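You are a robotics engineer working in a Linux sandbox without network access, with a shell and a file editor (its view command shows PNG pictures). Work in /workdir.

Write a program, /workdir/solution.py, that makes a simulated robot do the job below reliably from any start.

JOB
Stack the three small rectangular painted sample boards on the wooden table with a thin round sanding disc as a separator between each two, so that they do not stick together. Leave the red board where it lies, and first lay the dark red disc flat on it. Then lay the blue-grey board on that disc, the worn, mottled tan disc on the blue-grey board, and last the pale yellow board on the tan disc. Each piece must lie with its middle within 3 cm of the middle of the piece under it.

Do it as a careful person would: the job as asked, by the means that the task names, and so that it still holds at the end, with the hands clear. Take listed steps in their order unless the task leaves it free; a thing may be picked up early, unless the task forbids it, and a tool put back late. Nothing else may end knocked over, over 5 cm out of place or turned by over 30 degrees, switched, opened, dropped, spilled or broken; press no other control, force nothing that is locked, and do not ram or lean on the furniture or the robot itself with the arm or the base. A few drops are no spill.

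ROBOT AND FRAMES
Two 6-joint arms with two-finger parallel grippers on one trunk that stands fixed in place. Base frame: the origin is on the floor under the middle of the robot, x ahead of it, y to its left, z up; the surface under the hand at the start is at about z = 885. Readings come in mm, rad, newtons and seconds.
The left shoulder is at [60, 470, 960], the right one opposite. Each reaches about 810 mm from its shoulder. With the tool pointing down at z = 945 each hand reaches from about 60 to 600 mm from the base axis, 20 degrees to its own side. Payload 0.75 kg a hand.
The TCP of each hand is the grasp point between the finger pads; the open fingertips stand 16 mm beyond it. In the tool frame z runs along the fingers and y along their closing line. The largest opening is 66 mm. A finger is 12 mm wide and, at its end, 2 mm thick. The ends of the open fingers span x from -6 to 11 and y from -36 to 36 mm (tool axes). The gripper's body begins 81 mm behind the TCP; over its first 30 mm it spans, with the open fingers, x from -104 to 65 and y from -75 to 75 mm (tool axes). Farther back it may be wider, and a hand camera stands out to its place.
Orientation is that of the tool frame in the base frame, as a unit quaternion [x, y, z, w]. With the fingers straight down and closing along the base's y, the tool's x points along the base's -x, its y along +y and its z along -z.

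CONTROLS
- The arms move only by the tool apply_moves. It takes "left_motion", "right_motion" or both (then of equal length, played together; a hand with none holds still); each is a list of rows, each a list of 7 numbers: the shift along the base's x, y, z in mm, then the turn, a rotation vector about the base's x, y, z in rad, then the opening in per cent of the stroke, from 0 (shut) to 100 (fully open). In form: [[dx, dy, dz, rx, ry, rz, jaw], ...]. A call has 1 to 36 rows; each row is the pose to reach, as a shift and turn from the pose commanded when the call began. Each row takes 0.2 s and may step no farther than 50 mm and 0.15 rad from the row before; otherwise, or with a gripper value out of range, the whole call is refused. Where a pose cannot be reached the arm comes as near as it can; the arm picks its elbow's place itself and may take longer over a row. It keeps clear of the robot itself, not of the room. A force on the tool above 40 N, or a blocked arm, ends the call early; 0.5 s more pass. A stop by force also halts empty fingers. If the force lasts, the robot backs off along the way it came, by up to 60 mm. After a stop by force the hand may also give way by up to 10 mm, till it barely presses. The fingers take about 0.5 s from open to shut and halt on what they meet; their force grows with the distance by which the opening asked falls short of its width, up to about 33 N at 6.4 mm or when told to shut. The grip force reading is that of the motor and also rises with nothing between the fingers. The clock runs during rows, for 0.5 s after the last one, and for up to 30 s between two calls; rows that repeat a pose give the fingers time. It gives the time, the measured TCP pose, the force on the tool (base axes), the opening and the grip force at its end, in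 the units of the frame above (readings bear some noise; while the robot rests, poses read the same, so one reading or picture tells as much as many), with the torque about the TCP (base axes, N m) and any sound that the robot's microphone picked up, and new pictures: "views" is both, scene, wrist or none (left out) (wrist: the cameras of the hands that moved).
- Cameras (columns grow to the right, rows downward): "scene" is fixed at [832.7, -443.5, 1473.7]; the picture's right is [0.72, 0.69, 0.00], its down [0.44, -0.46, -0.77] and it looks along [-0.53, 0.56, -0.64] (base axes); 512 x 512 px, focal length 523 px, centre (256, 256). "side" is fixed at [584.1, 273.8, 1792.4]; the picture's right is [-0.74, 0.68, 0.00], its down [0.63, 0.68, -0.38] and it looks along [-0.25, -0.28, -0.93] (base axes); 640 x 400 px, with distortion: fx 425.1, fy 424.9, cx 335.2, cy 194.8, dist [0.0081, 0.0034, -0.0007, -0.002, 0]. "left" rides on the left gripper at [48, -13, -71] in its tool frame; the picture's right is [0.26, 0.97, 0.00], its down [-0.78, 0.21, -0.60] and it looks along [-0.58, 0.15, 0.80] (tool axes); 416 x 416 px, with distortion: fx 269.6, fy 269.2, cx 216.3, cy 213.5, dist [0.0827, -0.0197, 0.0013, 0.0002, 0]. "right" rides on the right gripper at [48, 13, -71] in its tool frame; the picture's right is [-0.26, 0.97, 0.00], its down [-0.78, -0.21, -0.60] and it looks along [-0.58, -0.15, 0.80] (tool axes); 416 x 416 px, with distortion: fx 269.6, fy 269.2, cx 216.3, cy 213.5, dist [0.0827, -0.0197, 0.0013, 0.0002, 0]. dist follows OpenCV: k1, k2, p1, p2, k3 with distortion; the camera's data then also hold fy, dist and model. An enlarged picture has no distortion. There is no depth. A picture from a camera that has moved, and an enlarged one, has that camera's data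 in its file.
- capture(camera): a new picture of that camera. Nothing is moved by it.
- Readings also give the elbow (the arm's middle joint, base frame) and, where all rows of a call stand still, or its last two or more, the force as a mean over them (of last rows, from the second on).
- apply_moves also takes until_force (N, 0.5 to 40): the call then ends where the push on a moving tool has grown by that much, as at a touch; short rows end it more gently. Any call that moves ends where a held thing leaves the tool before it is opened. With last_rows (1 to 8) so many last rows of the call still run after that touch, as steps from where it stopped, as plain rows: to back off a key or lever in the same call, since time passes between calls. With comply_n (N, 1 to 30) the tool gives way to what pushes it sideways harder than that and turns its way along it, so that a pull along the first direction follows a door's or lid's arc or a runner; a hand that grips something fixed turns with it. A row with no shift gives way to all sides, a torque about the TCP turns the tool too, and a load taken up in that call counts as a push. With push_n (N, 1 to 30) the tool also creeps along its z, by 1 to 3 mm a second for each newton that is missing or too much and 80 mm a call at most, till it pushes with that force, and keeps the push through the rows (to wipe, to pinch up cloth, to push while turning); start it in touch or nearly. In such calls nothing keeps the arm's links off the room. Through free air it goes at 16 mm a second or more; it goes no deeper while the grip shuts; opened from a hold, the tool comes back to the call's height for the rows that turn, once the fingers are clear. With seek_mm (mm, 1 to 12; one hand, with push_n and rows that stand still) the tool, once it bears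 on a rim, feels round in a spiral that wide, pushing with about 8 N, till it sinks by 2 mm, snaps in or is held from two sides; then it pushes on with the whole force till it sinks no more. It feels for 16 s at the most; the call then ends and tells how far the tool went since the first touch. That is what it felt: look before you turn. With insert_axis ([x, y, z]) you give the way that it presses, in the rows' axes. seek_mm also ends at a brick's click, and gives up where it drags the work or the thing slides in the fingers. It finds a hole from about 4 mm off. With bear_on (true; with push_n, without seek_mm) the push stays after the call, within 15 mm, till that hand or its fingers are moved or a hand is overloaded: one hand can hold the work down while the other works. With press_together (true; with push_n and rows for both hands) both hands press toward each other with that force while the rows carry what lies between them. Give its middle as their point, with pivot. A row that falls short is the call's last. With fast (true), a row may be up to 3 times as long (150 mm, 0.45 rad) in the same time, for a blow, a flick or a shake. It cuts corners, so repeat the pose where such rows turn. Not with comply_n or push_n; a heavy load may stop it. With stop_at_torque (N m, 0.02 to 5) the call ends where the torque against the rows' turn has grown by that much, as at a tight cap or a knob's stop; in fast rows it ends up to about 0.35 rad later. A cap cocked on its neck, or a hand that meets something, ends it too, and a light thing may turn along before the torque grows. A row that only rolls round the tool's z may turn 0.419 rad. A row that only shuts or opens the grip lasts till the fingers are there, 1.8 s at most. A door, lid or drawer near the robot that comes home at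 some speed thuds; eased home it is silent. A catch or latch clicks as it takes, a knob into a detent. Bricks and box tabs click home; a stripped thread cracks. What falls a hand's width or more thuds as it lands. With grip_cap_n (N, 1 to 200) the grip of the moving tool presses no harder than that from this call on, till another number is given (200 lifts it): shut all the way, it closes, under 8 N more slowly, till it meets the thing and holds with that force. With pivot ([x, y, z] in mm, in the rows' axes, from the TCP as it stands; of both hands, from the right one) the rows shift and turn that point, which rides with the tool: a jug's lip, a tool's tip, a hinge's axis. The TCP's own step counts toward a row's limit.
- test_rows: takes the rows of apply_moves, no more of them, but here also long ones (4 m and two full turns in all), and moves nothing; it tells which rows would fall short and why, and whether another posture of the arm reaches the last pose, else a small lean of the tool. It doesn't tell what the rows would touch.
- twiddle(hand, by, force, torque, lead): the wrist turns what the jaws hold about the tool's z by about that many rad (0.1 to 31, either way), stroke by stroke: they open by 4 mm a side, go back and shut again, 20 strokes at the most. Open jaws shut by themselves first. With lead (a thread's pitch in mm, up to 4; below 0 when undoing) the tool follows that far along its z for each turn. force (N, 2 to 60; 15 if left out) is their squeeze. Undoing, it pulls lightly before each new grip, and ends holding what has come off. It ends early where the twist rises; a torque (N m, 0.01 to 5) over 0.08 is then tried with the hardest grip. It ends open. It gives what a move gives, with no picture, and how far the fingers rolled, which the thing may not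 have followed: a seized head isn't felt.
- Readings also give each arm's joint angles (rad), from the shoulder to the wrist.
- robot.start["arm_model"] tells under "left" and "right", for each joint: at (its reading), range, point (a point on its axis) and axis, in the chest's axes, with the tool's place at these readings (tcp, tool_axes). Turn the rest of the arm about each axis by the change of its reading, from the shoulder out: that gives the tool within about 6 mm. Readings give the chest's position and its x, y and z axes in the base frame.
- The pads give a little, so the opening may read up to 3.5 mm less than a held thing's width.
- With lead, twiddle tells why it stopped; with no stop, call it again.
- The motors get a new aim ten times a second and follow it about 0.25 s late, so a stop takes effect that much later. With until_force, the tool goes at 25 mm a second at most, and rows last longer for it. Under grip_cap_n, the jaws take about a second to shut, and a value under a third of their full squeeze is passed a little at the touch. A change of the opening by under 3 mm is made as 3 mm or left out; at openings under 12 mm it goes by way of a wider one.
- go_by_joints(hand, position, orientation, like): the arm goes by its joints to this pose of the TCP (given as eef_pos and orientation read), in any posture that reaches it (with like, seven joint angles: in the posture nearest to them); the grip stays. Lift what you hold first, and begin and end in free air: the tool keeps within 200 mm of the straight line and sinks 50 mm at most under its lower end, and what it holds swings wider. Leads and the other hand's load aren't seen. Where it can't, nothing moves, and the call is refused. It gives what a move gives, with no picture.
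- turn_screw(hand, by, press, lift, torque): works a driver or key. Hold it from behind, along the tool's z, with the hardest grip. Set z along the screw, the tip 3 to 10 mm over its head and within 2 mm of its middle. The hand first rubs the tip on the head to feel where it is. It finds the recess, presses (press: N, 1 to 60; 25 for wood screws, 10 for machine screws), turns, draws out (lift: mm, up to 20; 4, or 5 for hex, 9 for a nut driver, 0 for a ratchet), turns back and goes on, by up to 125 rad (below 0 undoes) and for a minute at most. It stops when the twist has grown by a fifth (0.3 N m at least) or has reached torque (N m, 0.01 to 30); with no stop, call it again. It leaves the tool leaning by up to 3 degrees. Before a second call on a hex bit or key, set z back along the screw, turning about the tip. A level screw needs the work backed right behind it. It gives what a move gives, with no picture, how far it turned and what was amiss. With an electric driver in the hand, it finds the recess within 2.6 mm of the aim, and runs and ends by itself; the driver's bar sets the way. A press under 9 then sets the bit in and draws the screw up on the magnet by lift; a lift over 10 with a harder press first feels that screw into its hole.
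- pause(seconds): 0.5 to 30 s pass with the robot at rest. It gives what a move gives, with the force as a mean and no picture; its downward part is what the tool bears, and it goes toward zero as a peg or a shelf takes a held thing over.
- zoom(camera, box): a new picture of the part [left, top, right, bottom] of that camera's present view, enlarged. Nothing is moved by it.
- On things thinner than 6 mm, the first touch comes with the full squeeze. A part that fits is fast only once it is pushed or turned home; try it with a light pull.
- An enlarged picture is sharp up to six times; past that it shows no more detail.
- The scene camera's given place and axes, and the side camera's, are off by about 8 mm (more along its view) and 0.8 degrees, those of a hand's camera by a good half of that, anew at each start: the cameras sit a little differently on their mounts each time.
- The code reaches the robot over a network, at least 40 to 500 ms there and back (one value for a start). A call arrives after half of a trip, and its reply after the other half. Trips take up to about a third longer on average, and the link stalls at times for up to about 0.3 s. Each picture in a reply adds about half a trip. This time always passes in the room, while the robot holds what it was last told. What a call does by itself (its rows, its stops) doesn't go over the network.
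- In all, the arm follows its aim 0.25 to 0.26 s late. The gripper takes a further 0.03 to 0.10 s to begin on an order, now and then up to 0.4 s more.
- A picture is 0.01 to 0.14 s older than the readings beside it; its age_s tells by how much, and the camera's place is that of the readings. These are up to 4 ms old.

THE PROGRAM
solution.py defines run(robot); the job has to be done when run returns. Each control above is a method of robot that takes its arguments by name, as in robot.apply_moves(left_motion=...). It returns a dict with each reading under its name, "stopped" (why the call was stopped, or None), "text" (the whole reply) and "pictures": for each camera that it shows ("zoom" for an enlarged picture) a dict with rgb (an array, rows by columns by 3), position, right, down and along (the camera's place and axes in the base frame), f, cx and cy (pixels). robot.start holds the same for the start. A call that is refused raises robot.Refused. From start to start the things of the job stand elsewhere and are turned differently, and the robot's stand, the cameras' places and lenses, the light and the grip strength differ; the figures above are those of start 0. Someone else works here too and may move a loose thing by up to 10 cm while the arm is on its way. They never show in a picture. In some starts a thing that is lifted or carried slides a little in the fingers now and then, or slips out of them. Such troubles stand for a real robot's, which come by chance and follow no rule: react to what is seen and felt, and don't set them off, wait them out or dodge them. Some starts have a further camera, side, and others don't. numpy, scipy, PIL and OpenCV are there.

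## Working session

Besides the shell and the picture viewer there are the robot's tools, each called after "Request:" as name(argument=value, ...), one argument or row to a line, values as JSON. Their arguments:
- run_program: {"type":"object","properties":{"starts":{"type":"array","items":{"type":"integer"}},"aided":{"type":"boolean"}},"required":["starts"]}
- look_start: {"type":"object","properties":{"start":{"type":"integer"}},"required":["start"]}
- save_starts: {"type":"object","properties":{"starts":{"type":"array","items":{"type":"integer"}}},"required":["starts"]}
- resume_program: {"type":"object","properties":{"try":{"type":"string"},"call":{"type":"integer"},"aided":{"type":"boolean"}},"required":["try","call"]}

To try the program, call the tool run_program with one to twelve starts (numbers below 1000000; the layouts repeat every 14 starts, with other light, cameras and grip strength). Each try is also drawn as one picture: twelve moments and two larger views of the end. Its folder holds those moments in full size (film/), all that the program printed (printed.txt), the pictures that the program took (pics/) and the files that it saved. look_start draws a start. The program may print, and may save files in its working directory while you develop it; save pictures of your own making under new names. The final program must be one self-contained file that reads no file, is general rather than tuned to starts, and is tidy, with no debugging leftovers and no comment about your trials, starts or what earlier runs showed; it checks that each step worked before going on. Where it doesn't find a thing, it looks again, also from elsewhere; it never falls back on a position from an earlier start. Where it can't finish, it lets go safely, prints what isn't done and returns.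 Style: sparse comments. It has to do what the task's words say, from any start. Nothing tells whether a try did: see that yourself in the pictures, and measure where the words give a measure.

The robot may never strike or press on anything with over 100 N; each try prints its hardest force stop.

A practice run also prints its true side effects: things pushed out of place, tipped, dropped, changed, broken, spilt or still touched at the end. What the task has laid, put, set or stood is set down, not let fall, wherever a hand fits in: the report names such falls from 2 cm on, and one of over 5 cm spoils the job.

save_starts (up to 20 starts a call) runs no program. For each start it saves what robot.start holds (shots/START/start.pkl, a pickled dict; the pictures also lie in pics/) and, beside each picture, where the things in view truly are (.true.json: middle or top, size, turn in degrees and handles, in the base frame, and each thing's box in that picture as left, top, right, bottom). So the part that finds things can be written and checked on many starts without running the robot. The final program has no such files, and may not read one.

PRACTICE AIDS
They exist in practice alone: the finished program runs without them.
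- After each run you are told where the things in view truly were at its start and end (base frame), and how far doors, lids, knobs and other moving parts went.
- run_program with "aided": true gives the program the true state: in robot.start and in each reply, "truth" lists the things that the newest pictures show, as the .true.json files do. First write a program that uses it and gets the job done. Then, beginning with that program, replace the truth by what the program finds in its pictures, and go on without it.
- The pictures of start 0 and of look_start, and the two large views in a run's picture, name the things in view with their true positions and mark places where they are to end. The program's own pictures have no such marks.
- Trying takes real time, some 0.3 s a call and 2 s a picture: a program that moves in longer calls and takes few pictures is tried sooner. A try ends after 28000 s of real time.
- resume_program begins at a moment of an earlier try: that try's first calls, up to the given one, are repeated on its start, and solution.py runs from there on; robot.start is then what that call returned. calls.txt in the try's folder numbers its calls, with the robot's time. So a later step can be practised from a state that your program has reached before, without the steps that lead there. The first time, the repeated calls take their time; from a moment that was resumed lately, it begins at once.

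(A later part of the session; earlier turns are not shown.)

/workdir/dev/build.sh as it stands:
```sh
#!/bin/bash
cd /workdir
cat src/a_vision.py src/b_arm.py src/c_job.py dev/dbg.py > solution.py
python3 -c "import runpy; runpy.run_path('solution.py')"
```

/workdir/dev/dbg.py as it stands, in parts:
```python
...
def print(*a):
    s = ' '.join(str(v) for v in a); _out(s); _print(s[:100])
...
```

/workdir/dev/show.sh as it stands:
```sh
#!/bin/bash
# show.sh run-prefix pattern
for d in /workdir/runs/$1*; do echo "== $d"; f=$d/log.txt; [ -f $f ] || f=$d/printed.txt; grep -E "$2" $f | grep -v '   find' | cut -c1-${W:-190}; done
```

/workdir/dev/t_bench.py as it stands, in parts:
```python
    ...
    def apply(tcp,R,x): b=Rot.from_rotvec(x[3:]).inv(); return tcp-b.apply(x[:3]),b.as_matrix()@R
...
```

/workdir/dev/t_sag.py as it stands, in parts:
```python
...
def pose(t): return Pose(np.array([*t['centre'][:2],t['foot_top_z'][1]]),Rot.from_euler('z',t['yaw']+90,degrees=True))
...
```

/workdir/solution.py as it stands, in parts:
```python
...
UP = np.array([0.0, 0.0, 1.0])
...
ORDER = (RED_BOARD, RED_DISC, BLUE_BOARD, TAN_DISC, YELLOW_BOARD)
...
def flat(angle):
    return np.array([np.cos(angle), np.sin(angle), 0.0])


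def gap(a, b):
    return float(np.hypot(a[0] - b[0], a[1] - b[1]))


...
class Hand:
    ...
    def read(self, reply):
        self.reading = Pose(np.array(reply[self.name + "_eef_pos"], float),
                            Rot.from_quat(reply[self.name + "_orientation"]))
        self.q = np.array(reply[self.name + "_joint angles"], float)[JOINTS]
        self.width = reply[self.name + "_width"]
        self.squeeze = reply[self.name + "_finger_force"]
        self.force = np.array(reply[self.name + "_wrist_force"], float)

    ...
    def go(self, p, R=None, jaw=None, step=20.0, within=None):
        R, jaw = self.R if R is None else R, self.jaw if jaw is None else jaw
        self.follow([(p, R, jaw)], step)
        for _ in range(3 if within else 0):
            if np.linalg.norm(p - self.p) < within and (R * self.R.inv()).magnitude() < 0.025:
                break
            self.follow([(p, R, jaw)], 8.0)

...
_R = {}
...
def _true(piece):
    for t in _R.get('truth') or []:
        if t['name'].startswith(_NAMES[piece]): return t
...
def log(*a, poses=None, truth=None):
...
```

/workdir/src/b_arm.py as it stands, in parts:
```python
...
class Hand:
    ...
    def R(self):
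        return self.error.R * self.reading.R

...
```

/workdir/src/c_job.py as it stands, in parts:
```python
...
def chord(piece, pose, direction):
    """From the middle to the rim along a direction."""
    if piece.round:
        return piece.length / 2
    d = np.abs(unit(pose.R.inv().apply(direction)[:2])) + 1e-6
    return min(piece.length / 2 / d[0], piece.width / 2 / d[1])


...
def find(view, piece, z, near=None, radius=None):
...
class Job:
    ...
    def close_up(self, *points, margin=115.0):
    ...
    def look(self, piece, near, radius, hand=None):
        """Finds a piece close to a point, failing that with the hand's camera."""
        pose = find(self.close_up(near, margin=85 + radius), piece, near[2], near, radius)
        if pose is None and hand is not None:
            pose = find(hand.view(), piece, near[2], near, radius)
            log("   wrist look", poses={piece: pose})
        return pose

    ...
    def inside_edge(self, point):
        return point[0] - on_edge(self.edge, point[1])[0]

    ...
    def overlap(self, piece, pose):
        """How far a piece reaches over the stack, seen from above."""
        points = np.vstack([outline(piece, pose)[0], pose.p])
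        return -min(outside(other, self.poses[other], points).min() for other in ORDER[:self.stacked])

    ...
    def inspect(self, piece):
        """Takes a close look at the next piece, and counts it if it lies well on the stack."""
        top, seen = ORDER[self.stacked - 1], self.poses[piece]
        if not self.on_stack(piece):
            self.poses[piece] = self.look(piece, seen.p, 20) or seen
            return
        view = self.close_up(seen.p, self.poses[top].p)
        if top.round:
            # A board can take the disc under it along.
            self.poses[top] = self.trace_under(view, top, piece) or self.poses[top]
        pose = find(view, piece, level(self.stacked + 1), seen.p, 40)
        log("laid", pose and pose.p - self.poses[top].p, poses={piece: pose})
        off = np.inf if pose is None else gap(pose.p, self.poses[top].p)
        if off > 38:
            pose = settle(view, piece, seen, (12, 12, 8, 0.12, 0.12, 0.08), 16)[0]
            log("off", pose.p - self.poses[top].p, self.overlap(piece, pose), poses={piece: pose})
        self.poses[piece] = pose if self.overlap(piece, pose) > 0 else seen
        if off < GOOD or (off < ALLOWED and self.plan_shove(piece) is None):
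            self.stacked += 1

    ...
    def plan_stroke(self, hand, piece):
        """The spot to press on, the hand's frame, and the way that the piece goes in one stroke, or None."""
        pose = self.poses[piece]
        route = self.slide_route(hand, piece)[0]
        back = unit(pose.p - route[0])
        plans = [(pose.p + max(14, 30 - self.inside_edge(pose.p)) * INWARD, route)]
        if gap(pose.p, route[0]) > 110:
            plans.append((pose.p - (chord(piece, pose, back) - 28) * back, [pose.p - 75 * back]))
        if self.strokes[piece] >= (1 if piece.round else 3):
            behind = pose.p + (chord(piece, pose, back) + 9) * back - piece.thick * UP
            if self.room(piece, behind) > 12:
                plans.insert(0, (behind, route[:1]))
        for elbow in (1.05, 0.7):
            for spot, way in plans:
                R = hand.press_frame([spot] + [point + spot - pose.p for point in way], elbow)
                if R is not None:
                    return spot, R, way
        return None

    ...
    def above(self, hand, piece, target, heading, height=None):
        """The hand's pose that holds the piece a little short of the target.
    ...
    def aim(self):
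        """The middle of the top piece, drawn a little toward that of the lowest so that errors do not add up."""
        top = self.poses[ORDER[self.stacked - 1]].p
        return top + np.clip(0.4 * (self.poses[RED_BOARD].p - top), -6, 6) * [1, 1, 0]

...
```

```bash
cd /workdir && python3 - <<'E'
s=open('src/c_job.py').read()
a='''        if gap(pose.p, route[0]) > 110:
            plans.append((pose.p - (chord(piece, pose, back) - 28) * back, [pose.p - 75 * back]))'''
b='''        if self.inside_edge(pose.p) > 130:
            short_way = [pose.p - min(75, gap(pose.p, route[0])) * back]
            plans.append((pose.p - (chord(piece, pose, back) - 28) * back, short_way))'''
assert a in s; open('src/c_job.py','w').write(s.replace(a,b))
E
cat > dev/hook_moved.py <<'E'

# dev hook: beliefs go stale, as if things had been moved
_seen = set()
def _rng(job, k): return np.random.default_rng(int(abs(job.scene_shift[0]) * 1000) % 9973 + 10 * job.stacked + k)
def _off(rng, lo=20, hi=100): return rng.uniform(lo, hi) * flat(rng.uniform(0, 6.28))
_attempt, _carry, _lay, _review = Job.attempt, Job.carry, Job.lay, Job.review
def _att(self, piece):
    if ('a', piece) not in _seen:
        _seen.add(('a', piece)); off = _off(_rng(self, 0)); off[0] = abs(off[0]) * (1 if self.poses[piece].p[0] < 480 else -1)
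        self.poses[piece] = self.poses[piece]._replace(p=self.poses[piece].p + off); log('MOVED', piece.name, off)
    _attempt(self, piece)
def _car(self, hand, piece):
    if ('c', piece) not in _seen:
        _seen.add(('c', piece)); off = _off(_rng(self, 1)); log('MOVED stack', off)
        for p in ORDER[:self.stacked]: self.poses[p] = self.poses[p]._replace(p=self.poses[p].p + off)
    return _carry(self, hand, piece)
def _bad_lay(self, hand, piece, target, heading):
    if ('l', 0) not in _seen and self.stacked == 1 + int(abs(self.scene_shift[0]) * 1000) % 3 and gap(target, self.aim()) < 1:
        _seen.add(('l', 0)); off = _rng(self, 2).uniform(45, 90) * flat(hand.side * 2.0); log('MOVED top', piece.name, off)
        _R['fake'] = (piece, target); target = target + off
        hand.go(*self.above(hand, piece, target, heading, 14), step=14, within=4)
    _lay(self, hand, piece, target, heading)
def _rev(self):
    if _R.get('fake'):
        piece, target = _R.pop('fake'); self.poses[piece] = self.poses[piece]._replace(p=target + piece.thick * UP); self.stacked += 1
    _review(self)
    if _R['aided']: log('  TRUE', self.stacked, *[np.array((_true(p) or {}).get('centre')) for p in ORDER[:self.stacked + 1]])
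Job.attempt, Job.carry, Job.lay, Job.review = _att, _car, _bad_lay, _rev
TRIES = 9
E
dev/build.sh; cat dev/hook_moved.py >> solution.py
```

```text
(no output)
```

Request:
run_program(
  starts=[420003,560005,630006,840010],
  aided=true,
)

```text
start 420003: the program ran to its end; ended at 451 s after 276 calls; force stops 0; side effects: none; picture: runs/033_start420003/film.png
truly, at the start (base frame, mm): new sanding disc middle [383.0, 120.0, 886.0], turned 96.0 degrees; brick sample board middle [428.0, -22.0, 888.0], turned 73.0 degrees; slate sample board middle [574.0, 112.0, 888.0], turned 90.0 degrees; used sanding disc middle [390.0, -220.0, 886.0], turned 90.0 degrees; straw sample board middle [517.0, -202.0, 888.0], turned 90.0 degrees
truly, at the end (base frame, mm): new sanding disc middle [426.0, -20.0, 892.0], turned 109.0 degrees; brick sample board middle [427.0, -22.0, 888.0], turned 73.0 degrees; slate sample board middle [427.0, -21.0, 896.0], turned 90.0 degrees; used sanding disc middle [422.0, -22.0, 900.0], turned 90.0 degrees; straw sample board middle [427.0, -22.0, 904.0], turned 90.0 degrees
While at the dark red disc: the dark red disc has moved.
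While at the blue-grey board: the blue-grey board has moved.
While at the tan disc: the tan disc has moved.
While at the pale yellow board: the pale yellow board has moved.
The dark red disc lies 3 mm from the middle of the red board.
The blue-grey board lies 2 mm from the middle of the dark red disc.
The tan disc lies 5 mm from the middle of the blue-grey board.
The pale yellow board lies 4 mm from the middle of the tan disc.

start 560005: the program ran to its end; ended at 525 s after 351 calls; force stops 0; side effects: none; picture: runs/033_start560005/film.png
truly, at the start (base frame, mm): new sanding disc middle [459.0, 181.0, 886.0], turned 176.0 degrees; brick sample board middle [488.0, 37.0, 888.0], turned 75.0 degrees; slate sample board middle [619.0, 180.0, 888.0], turned 90.0 degrees; used sanding disc middle [440.0, -120.0, 886.0], turned 90.0 degrees; straw sample board middle [568.0, -150.0, 888.0], turned 90.0 degrees
truly, at the end (base frame, mm): new sanding disc middle [486.0, 38.0, 892.0], turned 175.0 degrees; brick sample board middle [487.0, 37.0, 888.0], turned 75.0 degrees; slate sample board middle [481.0, 38.0, 896.0], turned 91.0 degrees; used sanding disc middle [488.0, 41.0, 900.0], turned 127.0 degrees; straw sample board middle [488.0, 40.0, 904.0], turned 103.0 degrees
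While at the dark red disc: the dark red disc has moved.
While at the blue-grey board: the blue-grey board has moved.
While at the tan disc: the tan disc has moved.
While at the pale yellow board: the pale yellow board has moved.
The dark red disc lies 1 mm from the middle of the red board.
The blue-grey board lies 7 mm from the middle of the dark red disc.
The tan disc lies 8 mm from the middle of the blue-grey board.
The pale yellow board lies 0 mm from the middle of the tan disc.

start 630006: the program ran to its end; ended at 402 s after 279 calls; force stops 0; side effects: none; picture: runs/033_start630006/film.png
truly, at the start (base frame, mm): new sanding disc middle [445.0, 236.0, 886.0], turned -121.0 degrees; brick sample board middle [484.0, 69.0, 888.0], turned 103.0 degrees; slate sample board middle [603.0, 208.0, 888.0], turned 90.0 degrees; used sanding disc middle [440.0, -120.0, 886.0], turned 90.0 degrees; straw sample board middle [595.0, -184.0, 888.0], turned 90.0 degrees
truly, at the end (base frame, mm): new sanding disc middle [483.0, 66.0, 892.0], turned -116.0 degrees; brick sample board middle [484.0, 69.0, 888.0], turned 103.0 degrees; slate sample board middle [482.0, 67.0, 896.0], turned 93.0 degrees; used sanding disc middle [480.0, 70.0, 900.0], turned 119.0 degrees; straw sample board middle [481.0, 68.0, 904.0], turned 114.0 degrees
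While at the dark red disc: the dark red disc has moved.
While at the blue-grey board: the blue-grey board has moved.
While at the tan disc: the tan disc has moved.
While at the pale yellow board: the pale yellow board has moved.
The dark red disc lies 3 mm from the middle of the red board.
The blue-grey board lies 2 mm from the middle of the dark red disc.
The tan disc lies 4 mm from the middle of the blue-grey board.
The pale yellow board lies 2 mm from the middle of the tan disc.

start 840010: the program ran to its end; ended at 529 s after 320 calls; force stops 0; side effects: none; picture: runs/033_start840010/film.png
truly, at the start (base frame, mm): new sanding disc middle [380.0, 327.0, 886.0], turned -104.0 degrees; brick sample board middle [415.0, 81.0, 888.0], turned -160.0 degrees; slate sample board middle [533.0, 290.0, 888.0], turned 90.0 degrees; used sanding disc middle [390.0, -70.0, 886.0], turned 90.0 degrees; straw sample board middle [540.0, -115.0, 888.0], turned 90.0 degrees
truly, at the end (base frame, mm): new sanding disc middle [420.0, 82.0, 892.0], turned -60.0 degrees; brick sample board middle [417.0, 80.0, 888.0], turned -160.0 degrees; slate sample board middle [422.0, 83.0, 896.0], turned 89.0 degrees; used sanding disc middle [421.0, 82.0, 900.0], turned 115.0 degrees; straw sample board middle [417.0, 80.0, 904.0], turned 101.0 degrees
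While at the dark red disc: the dark red disc has moved.
While at the blue-grey board: the blue-grey board has moved.
While at the tan disc: the tan disc has moved.
While at the pale yellow board: the pale yellow board has moved.
The dark red disc lies 4 mm from the middle of the red board.
The blue-grey board lies 2 mm from the middle of the dark red disc.
The tan disc lies 1 mm from the middle of the blue-grey board.
The pale yellow board lies 4 mm from the middle of the tan disc.
```

```bash
cd /workdir && W=170 dev/show.sh 033 'MOVED|TRUE|shove|laid|off |left behind|under|target' | head -150
```

```text
== /workdir/runs/033_start420003
[13 10s]   TRUE 1 [428. -22. 888.] [383. 120. 886.]
[13 10s] MOVED dark red disc [ 93.6 -30.9   0. ]
[19 33s]   TRUE 1 [428. -22. 888.] [383. 120. 886.]
[44 72s] MOVED stack [  2.  -25.4   0. ]
[48 77s] target brick=[425.5 -18.8 888. ] err[-2.5  3.2  0. ] y73 t0
[50 79s] target brick=[425.4 -18.7 888. ] err[-2.6  3.3  0. ] y73 t0
[52 82s] MOVED top dark red disc [-33.9  74.1   0. ]
[64 102s] under [ 0.1 -0.1  0. ] (0.99) brick=[425.5 -18.8 888. ] err[-2.5  3.2  0. ] y72 t0
[64 102s] left behind [-32.3  74.3  -0. ] brick=[425.5 -18.8 888. ] err[-2.5  3.2  0. ] y72 t0
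[65 102s] laid [-32.3  73.8   2. ] new=[393.1  55.1 892. ] err[-1.9  2.1  1. ] y98 t4
[65 102s] off [-32.3  75.4   2.4] 36.30 new=[393.1  56.6 892.4] tilt 4 err[-1.9  3.6  1.4] y98 t4
[65 102s]   TRUE 1 [428. -22. 888.] [395.  53. 891.]
[65 102s] shove right [468.4  36.5 885. ] [380.5  60.1 885. ] 74.96
[84 135s]   TRUE 1 [427. -22. 888.] [318.  57. 886.]
[112 178s] target brick=[424.8 -18.9 888. ] err[-2.2  3.1  0. ] y73 t0
[123 198s] laid [-2.3  2.7  2. ] new=[422.5 -16.2 892. ] err[-3.5  3.8  0. ] y109 t0
[123 198s]   TRUE 2 [427. -22. 888.] [426. -20. 892.] [574. 112. 888.]
[123 198s] MOVED blue-grey board [-67.7 -32.8   0. ]
[129 214s]   TRUE 2 [427. -22. 888.] [426. -20. 892.] [574. 112. 888.]
[157 263s] MOVED stack [ -6.7 -37.7   0. ]
[162 268s] target new=[422.4 -16.2 892. ] err[-3.6  3.8  0. ] y109 t0
[163 268s] under [-4.5  0.1  0. ] (0.17) brick=[413.6 -56.3 888. ] err[-13.4 -34.3  -0. ] y73 t0
[163 268s] left behind [ 6.6 37.6  0. ] brick=None
[165 271s] target new=[422.6 -16.3 892. ] err[-3.4  3.7  0. ] y109 t0
[176 290s] under [ 0.2 -0.   0. ] (0.68) new=[422.8 -16.3 892. ] err[-3.2  3.7  0. ] y109 t0
[176 290s] laid [ 1.5 -1.1  6. ] slate=[424.3 -17.5 896. ] err[-2.7  3.5  0. ] y90 t0
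[176 290s]   TRUE 3 [427. -22. 888.] [426. -20. 892.] [427. -21. 896.] [ 390. -220.  886.]
[176 290s] MOVED tan disc [ 3.3 27.   0. ]
[181 300s]   TRUE 3 [427. -22. 888.] [426. -20. 892.] [427. -21. 896.] [ 390. -220.  886.]
[206 339s] MOVED stack [31.4 56.2  0. ]
[211 344s] target slate=[424.6 -17.6 896. ] err[-2.4  3.4  0. ] y90 t0
[212 344s] under [ 6.8  5.9 -0. ] (0.06) new=[461.1  45.9 892. ] err[35.1 65.9  0. ] y109 t0
[212 344s] left behind [-31.2 -56.3   0. ] new=None
[214 348s] target slate=[424.3 -17.5 896. ] err[-2.7  3.5  0. ] y90 t0
[225 368s] laid [-2.4 -1.4  2. ] used=[421.9 -18.9 900. ] err[-3.1  3.1  0. ] y90 t0
[225 368s]   TRUE 4 [427. -22. 888.] [426. -20. 892.] [427. -21. 896.] [425. -22. 900.] [ 518. -202.  888.]
[225 368s] MOVED pale yellow board [-23.8 -80.4   0. ]
[231 379s]   TRUE 4 [427. -22. 888.] [426. -20. 892.] [427. -21. 896.] [425. -22. 900.] [ 518. -202.  888.]
[257 422s] MOVED stack [-82.2 -44.8   0. ]
[262 426s] target used=[422.1 -19.  900. ] err[-2.9  3.   0. ] y90 t0
[263 426s] under [-16.8   4.    0. ] (0.06) slate=[325.4 -58.5 896. ] err[-101.6  -37.5    0. ] y90 t0
[263 426s] left behind [82.3 44.8  0. ] slate=None
[265 430s] target used=[421.8 -18.8 900. ] err[-3.2  3.2  0. ] y90 t0
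[276 450s] under [-1.9 -0.4  0. ] (0.68) used=[420.  -19.2 900. ] err[-2.   2.8  0. ] y90 t0
[276 450s] laid [ 4.5 -0.3  6. ] straw=[424.4 -19.5 904. ] err[-2.6  2.5  0. ] y90 t0
[276 450s]   TRUE 5 [427. -22. 888.] [426. -20. 892.] [427. -21. 896.] [422. -22. 900.] [427. -22. 904.]
== /workdir/runs/033_start560005
[13 10s]   TRUE 1 [488.  37. 888.] [459. 181. 886.]
[13 10s] MOVED dark red disc [26.  15.3  0. ]
[18 27s]   TRUE 1 [488.  37. 888.] [459. 181. 886.]
[42 62s] MOVED stack [-47.2  11.4   0. ]
[46 66s] target brick=[471.7  41.3 888. ] err[-16.3   4.3   0. ] y75 t0
[48 68s] target brick=[491.5  36.1 888. ] err[ 3.5 -0.9  0. ] y75 t0
[50 69s] target brick=[491.4  36.1 888. ] err[ 3.4 -0.9  0. ] y75 t0
[61 89s] laid [-2.8  0.2  2. ] new=[488.5  36.3 892. ] err[ 3.5 -1.7 -0. ] y174 t0
[61 89s]   TRUE 2 [487.  37. 888.] [485.  38. 892.] [619. 180. 888.]
[61 89s] MOVED blue-grey board [-82.4 -52.5   0. ]
[67 104s]   TRUE 2 [487.  37. 888.] [485.  38. 892.] [619. 180. 888.]
[89 136s]   TRUE 2 [487.  37. 888.] [485.  38. 892.] [351. 185. 888.]
[111 166s] MOVED stack [-57.2  25.9   0. ]
[116 170s] target new=[487.8  37.4 892. ] err[ 2.8 -0.6  0. ] y174 t0
[117 170s] under [-2.2 -4.4 -0. ] (0.06) brick=[431.   58.8 888. ] err[-56.   21.8   0. ] y75 t0
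[117 170s] left behind [ 57.4 -26.    0. ] brick=None
[119 172s] target new=[488.5  36.3 892. ] err[ 3.5 -1.7  0. ] y174 t0
[130 190s] under [ 2.3 -1.2  0. ] (0.56) new=[490.8  35.2 892. ] err[ 3.8 -1.8  0. ] y175 t0
[130 190s] laid [-6.5 -0.3  6. ] slate=[484.2  34.9 896. ] err[ 3.2 -1.1  0. ] y91 t0
[130 190s]   TRUE 3 [487.  37. 888.] [487.  37. 892.] [481.  36. 896.] [ 440. -120.  886.]
[130 190s] MOVED tan disc [ 90.7 -13.6   0. ]
[136 204s]   TRUE 3 [487.  37. 888.] [487.  37. 892.] [481.  36. 896.] [ 440. -120.  886.]
[158 236s] MOVED stack [ -9.  -27.3   0. ]
[162 240s] target slate=[484.5  35.1 896. ] err[ 3.5 -0.9  0. ] y91 t0
[163 240s] under [-3.8 -1.1  0. ] (0.02) new=[478.2   7.  892. ] err[ -8.8 -30.    0. ] y175 t0
[163 240s] left behind [ 9.  27.3  0. ] new=None
[165 242s] target slate=[484.2  34.9 896. ] err[ 3.2 -1.1  0. ] y91 t0
[168 246s] MOVED top tan disc [-37.3 -81.5   0. ]
[179 263s] under [0.4 0.9 0. ] (0.92) slate=[484.6  35.8 896. ] err[ 3.6 -1.2  0. ] y91 t0
[179 263s] left behind [-32.4 -92.9  -0. ] slate=[484.6  35.8 896. ] err[ 3.6 -1.2  0. ] y91 t0
[180 263s] laid [-30.9 -90.4   2. ] used=[453.3 -55.5 900. ] err[ 8.3 -3.5  6. ] y111 t7
[180 263s] off [-34.8 -88.9  -3.3] 29.27 used=[449.4 -53.8 894.7] tilt 8 err[ 4.4 -1.8  0.7] y111 t7
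[180 263s]   TRUE 3 [487.  37. 888.] [487.  37. 892.] [481.  37. 896.] [445. -52. 894.]
[180 263s] shove left [524.8 -33.7 885. ] [450.4 -53.7 885. ] -74.94
[201 295s] laid [ -61.9 -109.9    2. ] used=[422.3 -75.  900. ] err[18.3 -7.  14. ] y113 t0
[201 295s] off [ -77.3 -104.5  -12. ] 0.48 used=[406.9 -69.6 886. ] tilt 1 err[ 2.9 -1.6 -0. ] y113 t0
[201 295s]   TRUE 3 [487.  37. 888.] [486.  38. 892.] [481.  38. 896.] [404. -68. 886.]
[201 295s] shove left [406.9   8.4 885. ] [406.9 -12.6 885. ] 0.00
[220 327s] laid [ -61.6 -109.1    2. ] used=[422.6 -74.3 900. ] err[17.6 -7.3 14. ] y113 t0
[220 327s] off [ -77.1 -103.6  -12.1] 1.33 used=[407.1 -68.7 885.9] tilt 1 err[ 2.1 -1.7 -0.1] y113 t0
[220 327s]   TRUE 3 [487.  37. 888.] [486.  38. 892.] [481.  38. 896.] [405. -67. 886.]
[220 327s] shove left [407.1   9.3 885. ] [407.1 -11.7 885. ] 0.00
[239 358s] laid [ -61.5 -108.4    2. ] used=[422.7 -73.5 900. ] err[17.7 -7.5 14. ] y113 t0
[239 358s] off [ -77.1 -102.7  -12.2] 1.57 used=[407.2 -67.8 885.8] tilt 1 err[ 2.2 -1.8 -0.2] y113 t0
[239 358s]   TRUE 3 [487.  37. 888.] [486.  38. 892.] [481.  38. 896.] [405. -66. 886.]
[239 358s] shove left [407.2  10.2 885. ] [407.2 -12.8 885. ] 0.01
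[258 390s]   TRUE 3 [487.  37. 888.] [486.  38. 892.] [481.  38. 896.] [404. -81. 886.]
[288 430s] target slate=[484.3  36.6 896. ] err[ 3.3 -1.4  0. ] y91 t0
[299 448s] laid [1.7 2.5 2. ] used=[485.9  39.1 900. ] err[ 3.9 -1.9  0. ] y126 t0
[299 448s]   TRUE 4 [487.  37. 888.] [486.  38. 892.] [481.  38. 896.] [482.  41. 900.] [ 568. -150.  888.]
[299 448s] MOVED pale yellow board [-18.  -31.3   0. ]
[305 461s]   TRUE 4 [487.  37. 888.] [486.  38. 892.] [481.  38. 896.] [482.  41. 900.] [ 568. -150.  888.]
[331 498s] MOVED stack [-47.2 -19.6   0. ]
[336 503s] target used=[485.8  39.1 900. ] err[ 3.8 -1.9  0. ] y126 t0
[337 503s] under [-7.1  2.8  0. ] (0.07) slate=[429.6  19.9 896. ] err[-51.4 -18.1   0. ] y91 t0
[337 503s] left behind [47.4 19.4  0. ] slate=None
[339 505s] target used=[486.  39. 900.] err[ 4. -2.  0.] y126 t0
[351 524s] under [ 6.1 -0.3 -0. ] (0.56) used=[492.1  38.7 900. ] err[ 4.1 -2.3  0. ] y127 t0
[351 524s] laid [-0.4 -0.2  6. ] straw=[491.7  38.5 904. ] err[ 3.7 -1.5  0. ] y103 t0
[351 524s]   TRUE 5 [487.  37. 888.] [486.  38. 892.] [481.  38. 896.] [488.  41. 900.] [488.  40. 904.]
== /workdir/runs/033_start630006
[13 10s]   TRUE 1 [484.  69. 888.] [445. 236. 886.]
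[13 10s] MOVED dark red disc [ 48.3 -41.9   0. ]
[19 28s]   TRUE 1 [484.  69. 888.] [445. 236. 886.]
[42 60s] MOVED stack [73.9 18.4  0. ]
[47 64s] target brick=None
[50 66s] target brick=[489.   69.7 888. ] err[ 5.   0.7 -0. ] y103 t0
[52 69s] target brick=[486.6  68.9 888. ] err[ 2.6 -0.1  0. ] y103 t0
[55 73s] MOVED top dark red disc [-30.   65.6   0. ]
[67 91s] under [-0.   0.6  0. ] (0.90) brick=[486.6  69.5 888. ] err[2.6 0.5 0. ] y103 t0
[67 91s] left behind [-33.2  70.9   0. ] brick=[486.6  69.5 888. ] err[2.6 0.5 0. ] y103 t0
[68 91s] laid [-33.   72.2   2. ] new=[453.6 141.1 892. ] err[3.6 3.1 2. ] y-116 t4
[68 91s] off [-32.2  73.    4.2] 27.97 new=[454.4 141.8 894.2] tilt 4 err[4.4 3.8 4.2] y-116 t4
[68 91s]   TRUE 1 [484.  69. 888.] [450. 138. 890.]
[68 91s] shove left [532.4 141.9 885. ] [425.4 141.9 885. ] -90.00
[86 121s]   TRUE 1 [484.  69. 888.] [364. 136. 886.]
[116 158s] target brick=[486.8  68.8 888. ] err[ 2.8 -0.2 -0. ] y103 t0
[127 176s] laid [-1.4 -2.3  2. ] new=[485.4  66.5 892. ] err[2.4 0.5 0. ] y-116 t0
[127 176s]   TRUE 2 [484.  69. 888.] [483.  66. 892.] [603. 208. 888.]
[127 176s] MOVED blue-grey board [-16.3  27.5   0. ]
[133 190s]   TRUE 2 [484.  69. 888.] [483.  66. 892.] [603. 208. 888.]
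[160 231s] MOVED stack [-28.9  18.7   0. ]
[165 235s] target new=[485.6  66.4 892. ] err[2.6 0.4 0. ] y-116 t0
[166 235s] under [ 4.9 -6.2 -0. ] (0.18) brick=[462.8  81.3 888. ] err[-21.2  12.3  -0. ] y103 t0
[166 235s] left behind [ 29.1 -18.8  -0. ] brick=None
[168 236s] target new=[485.5  66.5 892. ] err[ 2.5  0.5 -0. ] y-116 t0
[179 254s] under [ 0.3  0.1 -0. ] (0.71) new=[485.8  66.6 892. ] err[ 2.8  0.6 -0. ] y-116 t0
[179 254s] laid [-1.7  0.3  6. ] slate=[484.2  66.9 896. ] err[ 2.2 -0.1 -0. ] y93 t0
[179 254s]   TRUE 3 [484.  69. 888.] [483.  66. 892.] [482.  67. 896.] [ 440. -120.  886.]
[179 254s] MOVED tan disc [75.  46.9  0. ]
[185 266s]   TRUE 3 [484.  69. 888.] [483.  66. 892.] [482.  67. 896.] [ 440. -120.  886.]
[207 298s] MOVED stack [ -8.9 -34.4   0. ]
[212 302s] target slate=[484.2  66.9 896. ] err[ 2.2 -0.1 -0. ] y93 t0
[213 302s] under [ 0.8  2.1 -0. ] (0.00) new=[477.6  34.3 892. ] err[ -5.4 -31.7  -0. ] y-116 t0
[213 302s] left behind [ 9.  34.5 -0. ] new=None
[215 305s] target slate=[484.2  66.8 896. ] err[ 2.2 -0.2 -0. ] y93 t0
[227 324s] laid [-2.1  2.4  2. ] used=[482.   69.3 900. ] err[3.  0.3 0. ] y120 t0
[227 324s]   TRUE 4 [484.  69. 888.] [483.  66. 892.] [482.  67. 896.] [479.  69. 900.] [ 595. -184.  888.]
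[227 324s] MOVED pale yellow board [-19.9  44.3   0. ]
[233 338s]   TRUE 4 [484.  69. 888.] [483.  66. 892.] [482.  67. 896.] [479.  69. 900.] [ 595. -184.  888.]
[258 375s] MOVED stack [ -1.3 -30.4   0. ]
[263 380s] target used=[482.   69.2 900. ] err[3.  0.2 0. ] y120 t0
```

```bash
cd /workdir && python3 - <<'E'
s=open('src/c_job.py').read()
def rep(a,b,cnt=1):
    global s
    assert s.count(a)==cnt,(a,s.count(a)); s=s.replace(a,b)
rep('''        pose = find(self.close_up(near, margin=85 + radius), piece, near[2], near, radius)
''','''        pose = find(self.close_up(near, margin=85 + radius), piece, near[2], near, radius)
        if pose is not None and gap(pose.p, near) > radius - 5:
            # A match at the border of the search may be only part of the piece.
            pose = find(self.close_up(pose.p, margin=150), piece, near[2], pose.p, 65)
''')
rep('''        self.poses[piece] = pose if self.overlap(piece, pose) > 0 else seen
''','''        leans = pose.R.apply(UP)[2] < np.cos(0.04)
        if self.overlap(piece, pose) < (2 if leans else 25):
            self.lifted.discard(piece)
            return
        self.poses[piece] = pose
''')
open('src/c_job.py','w').write(s)
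E
dev/build.sh; python3 -c "
print([ (n, n%14) for n in [500010+14*k*97+k for k in range(14)]])"
```

```text
[(500010, 0), (501369, 1), (502728, 2), (504087, 3), (505446, 4), (506805, 5), (508164, 6), (509523, 7), (510882, 8), (512241, 9), (513600, 10), (514959, 11), (516318, 12), (517677, 13)]
```

Request:
run_program(
  starts=[500010,501369,502728,504087,505446,506805,508164,509523,510882,512241,513600,514959],
)

```text
start 500010: the program ran to its end; ended at 289 s after 192 calls; force stops 0; side effects: none; picture: runs/034_start500010/film.png
truly, at the start (base frame, mm): new sanding disc middle [383.0, 225.0, 886.0], turned 127.0 degrees; brick sample board middle [448.0, 45.0, 888.0], turned 110.0 degrees; slate sample board middle [557.0, 254.0, 888.0], turned 90.0 degrees; used sanding disc middle [390.0, -120.0, 886.0], turned 90.0 degrees; straw sample board middle [554.0, -136.0, 888.0], turned 90.0 degrees
truly, at the end (base frame, mm): new sanding disc middle [444.0, 44.0, 892.0], turned 127.0 degrees; brick sample board middle [448.0, 45.0, 888.0], turned 110.0 degrees; slate sample board middle [444.0, 46.0, 896.0], turned 91.0 degrees; used sanding disc middle [442.0, 47.0, 900.0], turned 113.0 degrees; straw sample board middle [442.0, 45.0, 904.0], turned 101.0 degrees
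The dark red disc lies 6 mm from the middle of the red board.
The blue-grey board lies 2 mm from the middle of the dark red disc.
The tan disc lies 2 mm from the middle of the blue-grey board.
The pale yellow board lies 1 mm from the middle of the tan disc.

start 501369: the program ran to its end; ended at 330 s after 229 calls; force stops 0; side effects: none; picture: runs/034_start501369/film.png
truly, at the start (base frame, mm): new sanding disc middle [425.0, 206.0, 886.0], turned -76.0 degrees; brick sample board middle [489.0, 42.0, 888.0], turned 62.0 degrees; slate sample board middle [625.0, 167.0, 888.0], turned 90.0 degrees; used sanding disc middle [440.0, -120.0, 886.0], turned 90.0 degrees; straw sample board middle [599.0, -175.0, 888.0], turned 90.0 degrees
truly, at the end (base frame, mm): new sanding disc middle [495.0, 45.0, 892.0], turned -80.0 degrees; brick sample board middle [489.0, 42.0, 888.0], turned 62.0 degrees; slate sample board middle [495.0, 43.0, 896.0], turned 91.0 degrees; used sanding disc middle [347.0, -163.0, 886.0], turned 92.0 degrees; straw sample board middle [599.0, -175.0, 888.0], turned 90.0 degrees
While at the blue-grey board: the blue-grey board does not overhang enough.
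While at the tan disc: the tan disc has moved.
While at the tan disc: the tan disc has moved.
While at the tan disc: the tan disc has moved.
While at the tan disc: the tan disc has moved.
While at the tan disc: the tan disc has moved.
While at the tan disc: the tan disc did not follow the fingertips.
While at the tan disc: the tan disc has moved.
While at the tan disc: the tan disc has moved.
While at the tan disc: the tan disc has moved.
While at the tan disc: the tan disc has moved.
While at the tan disc: the tan disc has moved.
While at the tan disc: the tan disc has moved.
Stopped: the tan disc could not be laid in 12 tries. Not stacked: tan disc, pale yellow board.

start 502728: the program ran to its end; ended at 245 s after 176 calls; force stops 0; side effects: none; picture: runs/034_start502728/film.png
truly, at the start (base frame, mm): new sanding disc middle [392.0, 242.0, 886.0], turned -133.0 degrees; brick sample board middle [426.0, 36.0, 888.0], turned 105.0 degrees; slate sample board middle [572.0, 242.0, 888.0], turned 90.0 degrees; used sanding disc middle [390.0, -120.0, 886.0], turned 90.0 degrees; straw sample board middle [528.0, -91.0, 888.0], turned 90.0 degrees
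truly, at the end (base frame, mm): new sanding disc middle [425.0, 34.0, 892.0], turned -135.0 degrees; brick sample board middle [426.0, 36.0, 888.0], turned 105.0 degrees; slate sample board middle [425.0, 36.0, 896.0], turned 89.0 degrees; used sanding disc middle [424.0, 41.0, 900.0], turned 97.0 degrees; straw sample board middle [428.0, 39.0, 904.0], turned 98.0 degrees
The dark red disc lies 2 mm from the middle of the red board.
The blue-grey board lies 3 mm from the middle of the dark red disc.
The tan disc lies 4 mm from the middle of the blue-grey board.
The pale yellow board lies 4 mm from the middle of the tan disc.

start 504087: the program ran to its end; ended at 320 s after 207 calls; force stops 0; side effects: none; picture: runs/034_start504087/film.png
truly, at the start (base frame, mm): new sanding disc middle [383.0, 120.0, 886.0], turned 96.0 degrees; brick sample board middle [428.0, -22.0, 888.0], turned 73.0 degrees; slate sample board middle [574.0, 112.0, 888.0], turned 90.0 degrees; used sanding disc middle [390.0, -220.0, 886.0], turned 90.0 degrees; straw sample board middle [517.0, -202.0, 888.0], turned 90.0 degrees
truly, at the end (base frame, mm): new sanding disc middle [432.0, -21.0, 892.0], turned 95.0 degrees; brick sample board middle [428.0, -22.0, 888.0], turned 72.0 degrees; slate sample board middle [430.0, -19.0, 896.0], turned 90.0 degrees; used sanding disc middle [428.0, -21.0, 900.0], turned 88.0 degrees; straw sample board middle [428.0, -20.0, 904.0], turned 89.0 degrees
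NOTE 184 right hand out of reach, approached as far as the arm can: row 10 (row 10: the arm would me
The dark red disc lies 5 mm from the middle of the red board.
The blue-grey board lies 3 mm from the middle of the dark red disc.
The tan disc lies 2 mm from the middle of the blue-grey board.
The pale yellow board lies 1 mm from the middle of the tan disc.

start 505446: the program ran to its end; ended at 252 s after 172 calls; force stops 0; side effects: none; picture: runs/034_start505446/film.png
truly, at the start (base frame, mm): new sanding disc middle [390.0, 220.0, 886.0], turned 90.0 degrees; brick sample board middle [413.0, 47.0, 888.0], turned 16.0 degrees; slate sample board middle [535.0, 195.0, 888.0], turned 90.0 degrees; used sanding disc middle [390.0, -120.0, 886.0], turned 90.0 degrees; straw sample board middle [562.0, -178.0, 888.0], turned 90.0 degrees
truly, at the end (base frame, mm): new sanding disc middle [412.0, 48.0, 892.0], turned 89.0 degrees; brick sample board middle [413.0, 47.0, 888.0], turned 16.0 degrees; slate sample board middle [411.0, 47.0, 896.0], turned 90.0 degrees; used sanding disc middle [411.0, 46.0, 900.0], turned 103.0 degrees; straw sample board middle [414.0, 45.0, 904.0], turned 101.0 degrees
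The dark red disc lies 2 mm from the middle of the red board.
The blue-grey board lies 2 mm from the middle of the dark red disc.
The tan disc lies 1 mm from the middle of the blue-grey board.
The pale yellow board lies 2 mm from the middle of the tan disc.

start 506805: the program ran to its end; ended at 335 s after 185 calls; force stops 0; side effects: none; picture: runs/034_start506805/film.png
truly, at the start (base frame, mm): new sanding disc middle [459.0, 181.0, 886.0], turned 176.0 degrees; brick sample board middle [488.0, 37.0, 888.0], turned 75.0 degrees; slate sample board middle [619.0, 180.0, 888.0], turned 90.0 degrees; used sanding disc middle [440.0, -120.0, 886.0], turned 90.0 degrees; straw sample board middle [568.0, -150.0, 888.0], turned 90.0 degrees
truly, at the end (base frame, mm): new sanding disc middle [483.0, 38.0, 892.0], turned 177.0 degrees; brick sample board middle [488.0, 37.0, 888.0], turned 75.0 degrees; slate sample board middle [483.0, 36.0, 896.0], turned 90.0 degrees; used sanding disc middle [484.0, 40.0, 900.0], turned 112.0 degrees; straw sample board middle [487.0, 37.0, 904.0], turned 101.0 degrees
The dark red disc lies 6 mm from the middle of the red board.
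The blue-grey board lies 2 mm from the middle of the dark red disc.
The tan disc lies 4 mm from the middle of the blue-grey board.
The pale yellow board lies 4 mm from the middle of the tan disc.

start 508164: the program ran to its end; ended at 299 s after 189 calls; force stops 0; side effects: none; picture: runs/034_start508164/film.png
truly, at the start (base frame, mm): new sanding disc middle [445.0, 236.0, 886.0], turned -121.0 degrees; brick sample board middle [484.0, 69.0, 888.0], turned 103.0 degrees; slate sample board middle [603.0, 208.0, 888.0], turned 90.0 degrees; used sanding disc middle [440.0, -120.0, 886.0], turned 90.0 degrees; straw sample board middle [595.0, -184.0, 888.0], turned 90.0 degrees
truly, at the end (base frame, mm): new sanding disc middle [479.0, 66.0, 892.0], turned -118.0 degrees; brick sample board middle [485.0, 69.0, 888.0], turned 103.0 degrees; slate sample board middle [480.0, 69.0, 896.0], turned 92.0 degrees; used sanding disc middle [479.0, 71.0, 900.0], turned 121.0 degrees; straw sample board middle [480.0, 69.0, 904.0], turned 113.0 degrees
The dark red disc lies 6 mm from the middle of the red board.
The blue-grey board lies 2 mm from the middle of the dark red disc.
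The tan disc lies 2 mm from the middle of the blue-grey board.
The pale yellow board lies 2 mm from the middle of the tan disc.

start 509523: the program ran to its end; ended at 275 s after 172 calls; force stops 0; side effects: none; picture: runs/034_start509523/film.png
truly, at the start (base frame, mm): new sanding disc middle [382.0, 261.0, 886.0], turned -171.0 degrees; brick sample board middle [439.0, 50.0, 888.0], turned -75.0 degrees; slate sample board middle [562.0, 259.0, 888.0], turned 90.0 degrees; used sanding disc middle [390.0, -120.0, 886.0], turned 90.0 degrees; straw sample board middle [521.0, -71.0, 888.0], turned 90.0 degrees
truly, at the end (base frame, mm): new sanding disc middle [440.0, 52.0, 892.0], turned -170.0 degrees; brick sample board middle [439.0, 50.0, 888.0], turned -75.0 degrees; slate sample board middle [442.0, 50.0, 896.0], turned 90.0 degrees; used sanding disc middle [440.0, 50.0, 900.0], turned 103.0 degrees; straw sample board middle [443.0, 53.0, 904.0], turned 102.0 degrees
The dark red disc lies 2 mm from the middle of the red board.
The blue-grey board lies 2 mm from the middle of the dark red disc.
The tan disc lies 2 mm from the middle of the blue-grey board.
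The pale yellow board lies 5 mm from the middle of the tan disc.

start 510882: the program ran to its end; ended at 257 s after 176 calls; force stops 0; side effects: none; picture: runs/034_start510882/film.png
truly, at the start (base frame, mm): new sanding disc middle [412.0, 225.0, 886.0], turned 83.0 degrees; brick sample board middle [447.0, 43.0, 888.0], turned -11.0 degrees; slate sample board middle [574.0, 234.0, 888.0], turned 90.0 degrees; used sanding disc middle [390.0, -120.0, 886.0], turned 90.0 degrees; straw sample board middle [543.0, -92.0, 888.0], turned 90.0 degrees
truly, at the end (base frame, mm): new sanding disc middle [444.0, 41.0, 892.0], turned 82.0 degrees; brick sample board middle [447.0, 43.0, 888.0], turned -10.0 degrees; slate sample board middle [443.0, 42.0, 896.0], turned 91.0 degrees; used sanding disc middle [443.0, 37.0, 900.0], turned 108.0 degrees; straw sample board middle [443.0, 43.0, 904.0], turned 100.0 degrees
The dark red disc lies 4 mm from the middle of the red board.
The blue-grey board lies 1 mm from the middle of the dark red disc.
The tan disc lies 4 mm from the middle of the blue-grey board.
The pale yellow board lies 5 mm from the middle of the tan disc.

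start 512241: the program ran to its end; ended at 287 s after 176 calls; force stops 0; side effects: none; picture: runs/034_start512241/film.png
truly, at the start (base frame, mm): new sanding disc middle [446.0, 183.0, 886.0], turned -27.0 degrees; brick sample board middle [485.0, 34.0, 888.0], turned -104.0 degrees; slate sample board middle [630.0, 149.0, 888.0], turned 90.0 degrees; used sanding disc middle [440.0, -170.0, 886.0], turned 90.0 degrees; straw sample board middle [574.0, -194.0, 888.0], turned 90.0 degrees
truly, at the end (base frame, mm): new sanding disc middle [481.0, 35.0, 892.0], turned -27.0 degrees; brick sample board middle [485.0, 34.0, 888.0], turned -104.0 degrees; slate sample board middle [487.0, 36.0, 896.0], turned 92.0 degrees; used sanding disc middle [486.0, 36.0, 900.0], turned 103.0 degrees; straw sample board middle [488.0, 34.0, 904.0], turned 103.0 degrees
The dark red disc lies 3 mm from the middle of the red board.
The blue-grey board lies 5 mm from the middle of the dark red disc.
The tan disc lies 1 mm from the middle of the blue-grey board.
The pale yellow board lies 3 mm from the middle of the tan disc.

start 513600: the program ran to its end; ended at 262 s after 178 calls; force stops 0; side effects: none; picture: runs/034_start513600/film.png
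truly, at the start (base frame, mm): new sanding disc middle [380.0, 327.0, 886.0], turned -104.0 degrees; brick sample board middle [415.0, 81.0, 888.0], turned -160.0 degrees; slate sample board middle [533.0, 290.0, 888.0], turned 90.0 degrees; used sanding disc middle [390.0, -70.0, 886.0], turned 90.0 degrees; straw sample board middle [540.0, -115.0, 888.0], turned 90.0 degrees
truly, at the end (base frame, mm): new sanding disc middle [416.0, 79.0, 892.0], turned -105.0 degrees; brick sample board middle [415.0, 81.0, 888.0], turned -160.0 degrees; slate sample board middle [417.0, 81.0, 896.0], turned 90.0 degrees; used sanding disc middle [414.0, 82.0, 900.0], turned 113.0 degrees; straw sample board middle [411.0, 83.0, 904.0], turned 101.0 degrees
NOTE 30 left hand out of reach, approached as far as the arm can: row 9 (row 9: the arm would meet t
The dark red disc lies 3 mm from the middle of the red board.
The blue-grey board lies 2 mm from the middle of the dark red disc.
The tan disc lies 3 mm from the middle of the blue-grey board.
The pale yellow board lies 3 mm from the middle of the tan disc.

start 514959: the program ran to its end; ended at 285 s after 207 calls; force stops 0; side effects: none; picture: runs/034_start514959/film.png
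truly, at the start (base frame, mm): new sanding disc middle [390.0, 111.0, 886.0], turned 76.0 degrees; brick sample board middle [431.0, -59.0, 888.0], turned 40.0 degrees; slate sample board middle [553.0, 130.0, 888.0], turned 90.0 degrees; used sanding disc middle [390.0, -220.0, 886.0], turned 90.0 degrees; straw sample board middle [576.0, -250.0, 888.0], turned 90.0 degrees
truly, at the end (base frame, mm): new sanding disc middle [427.0, -60.0, 892.0], turned 53.0 degrees; brick sample board middle [431.0, -59.0, 888.0], turned 40.0 degrees; slate sample board middle [428.0, -59.0, 896.0], turned 78.0 degrees; used sanding disc middle [435.0, -60.0, 900.0], turned 95.0 degrees; straw sample board middle [436.0, -59.0, 904.0], turned 89.0 degrees
The dark red disc lies 5 mm from the middle of the red board.
The blue-grey board lies 0 mm from the middle of the dark red disc.
The tan disc lies 8 mm from the middle of the blue-grey board.
The pale yellow board lies 1 mm from the middle of the tan disc.
```

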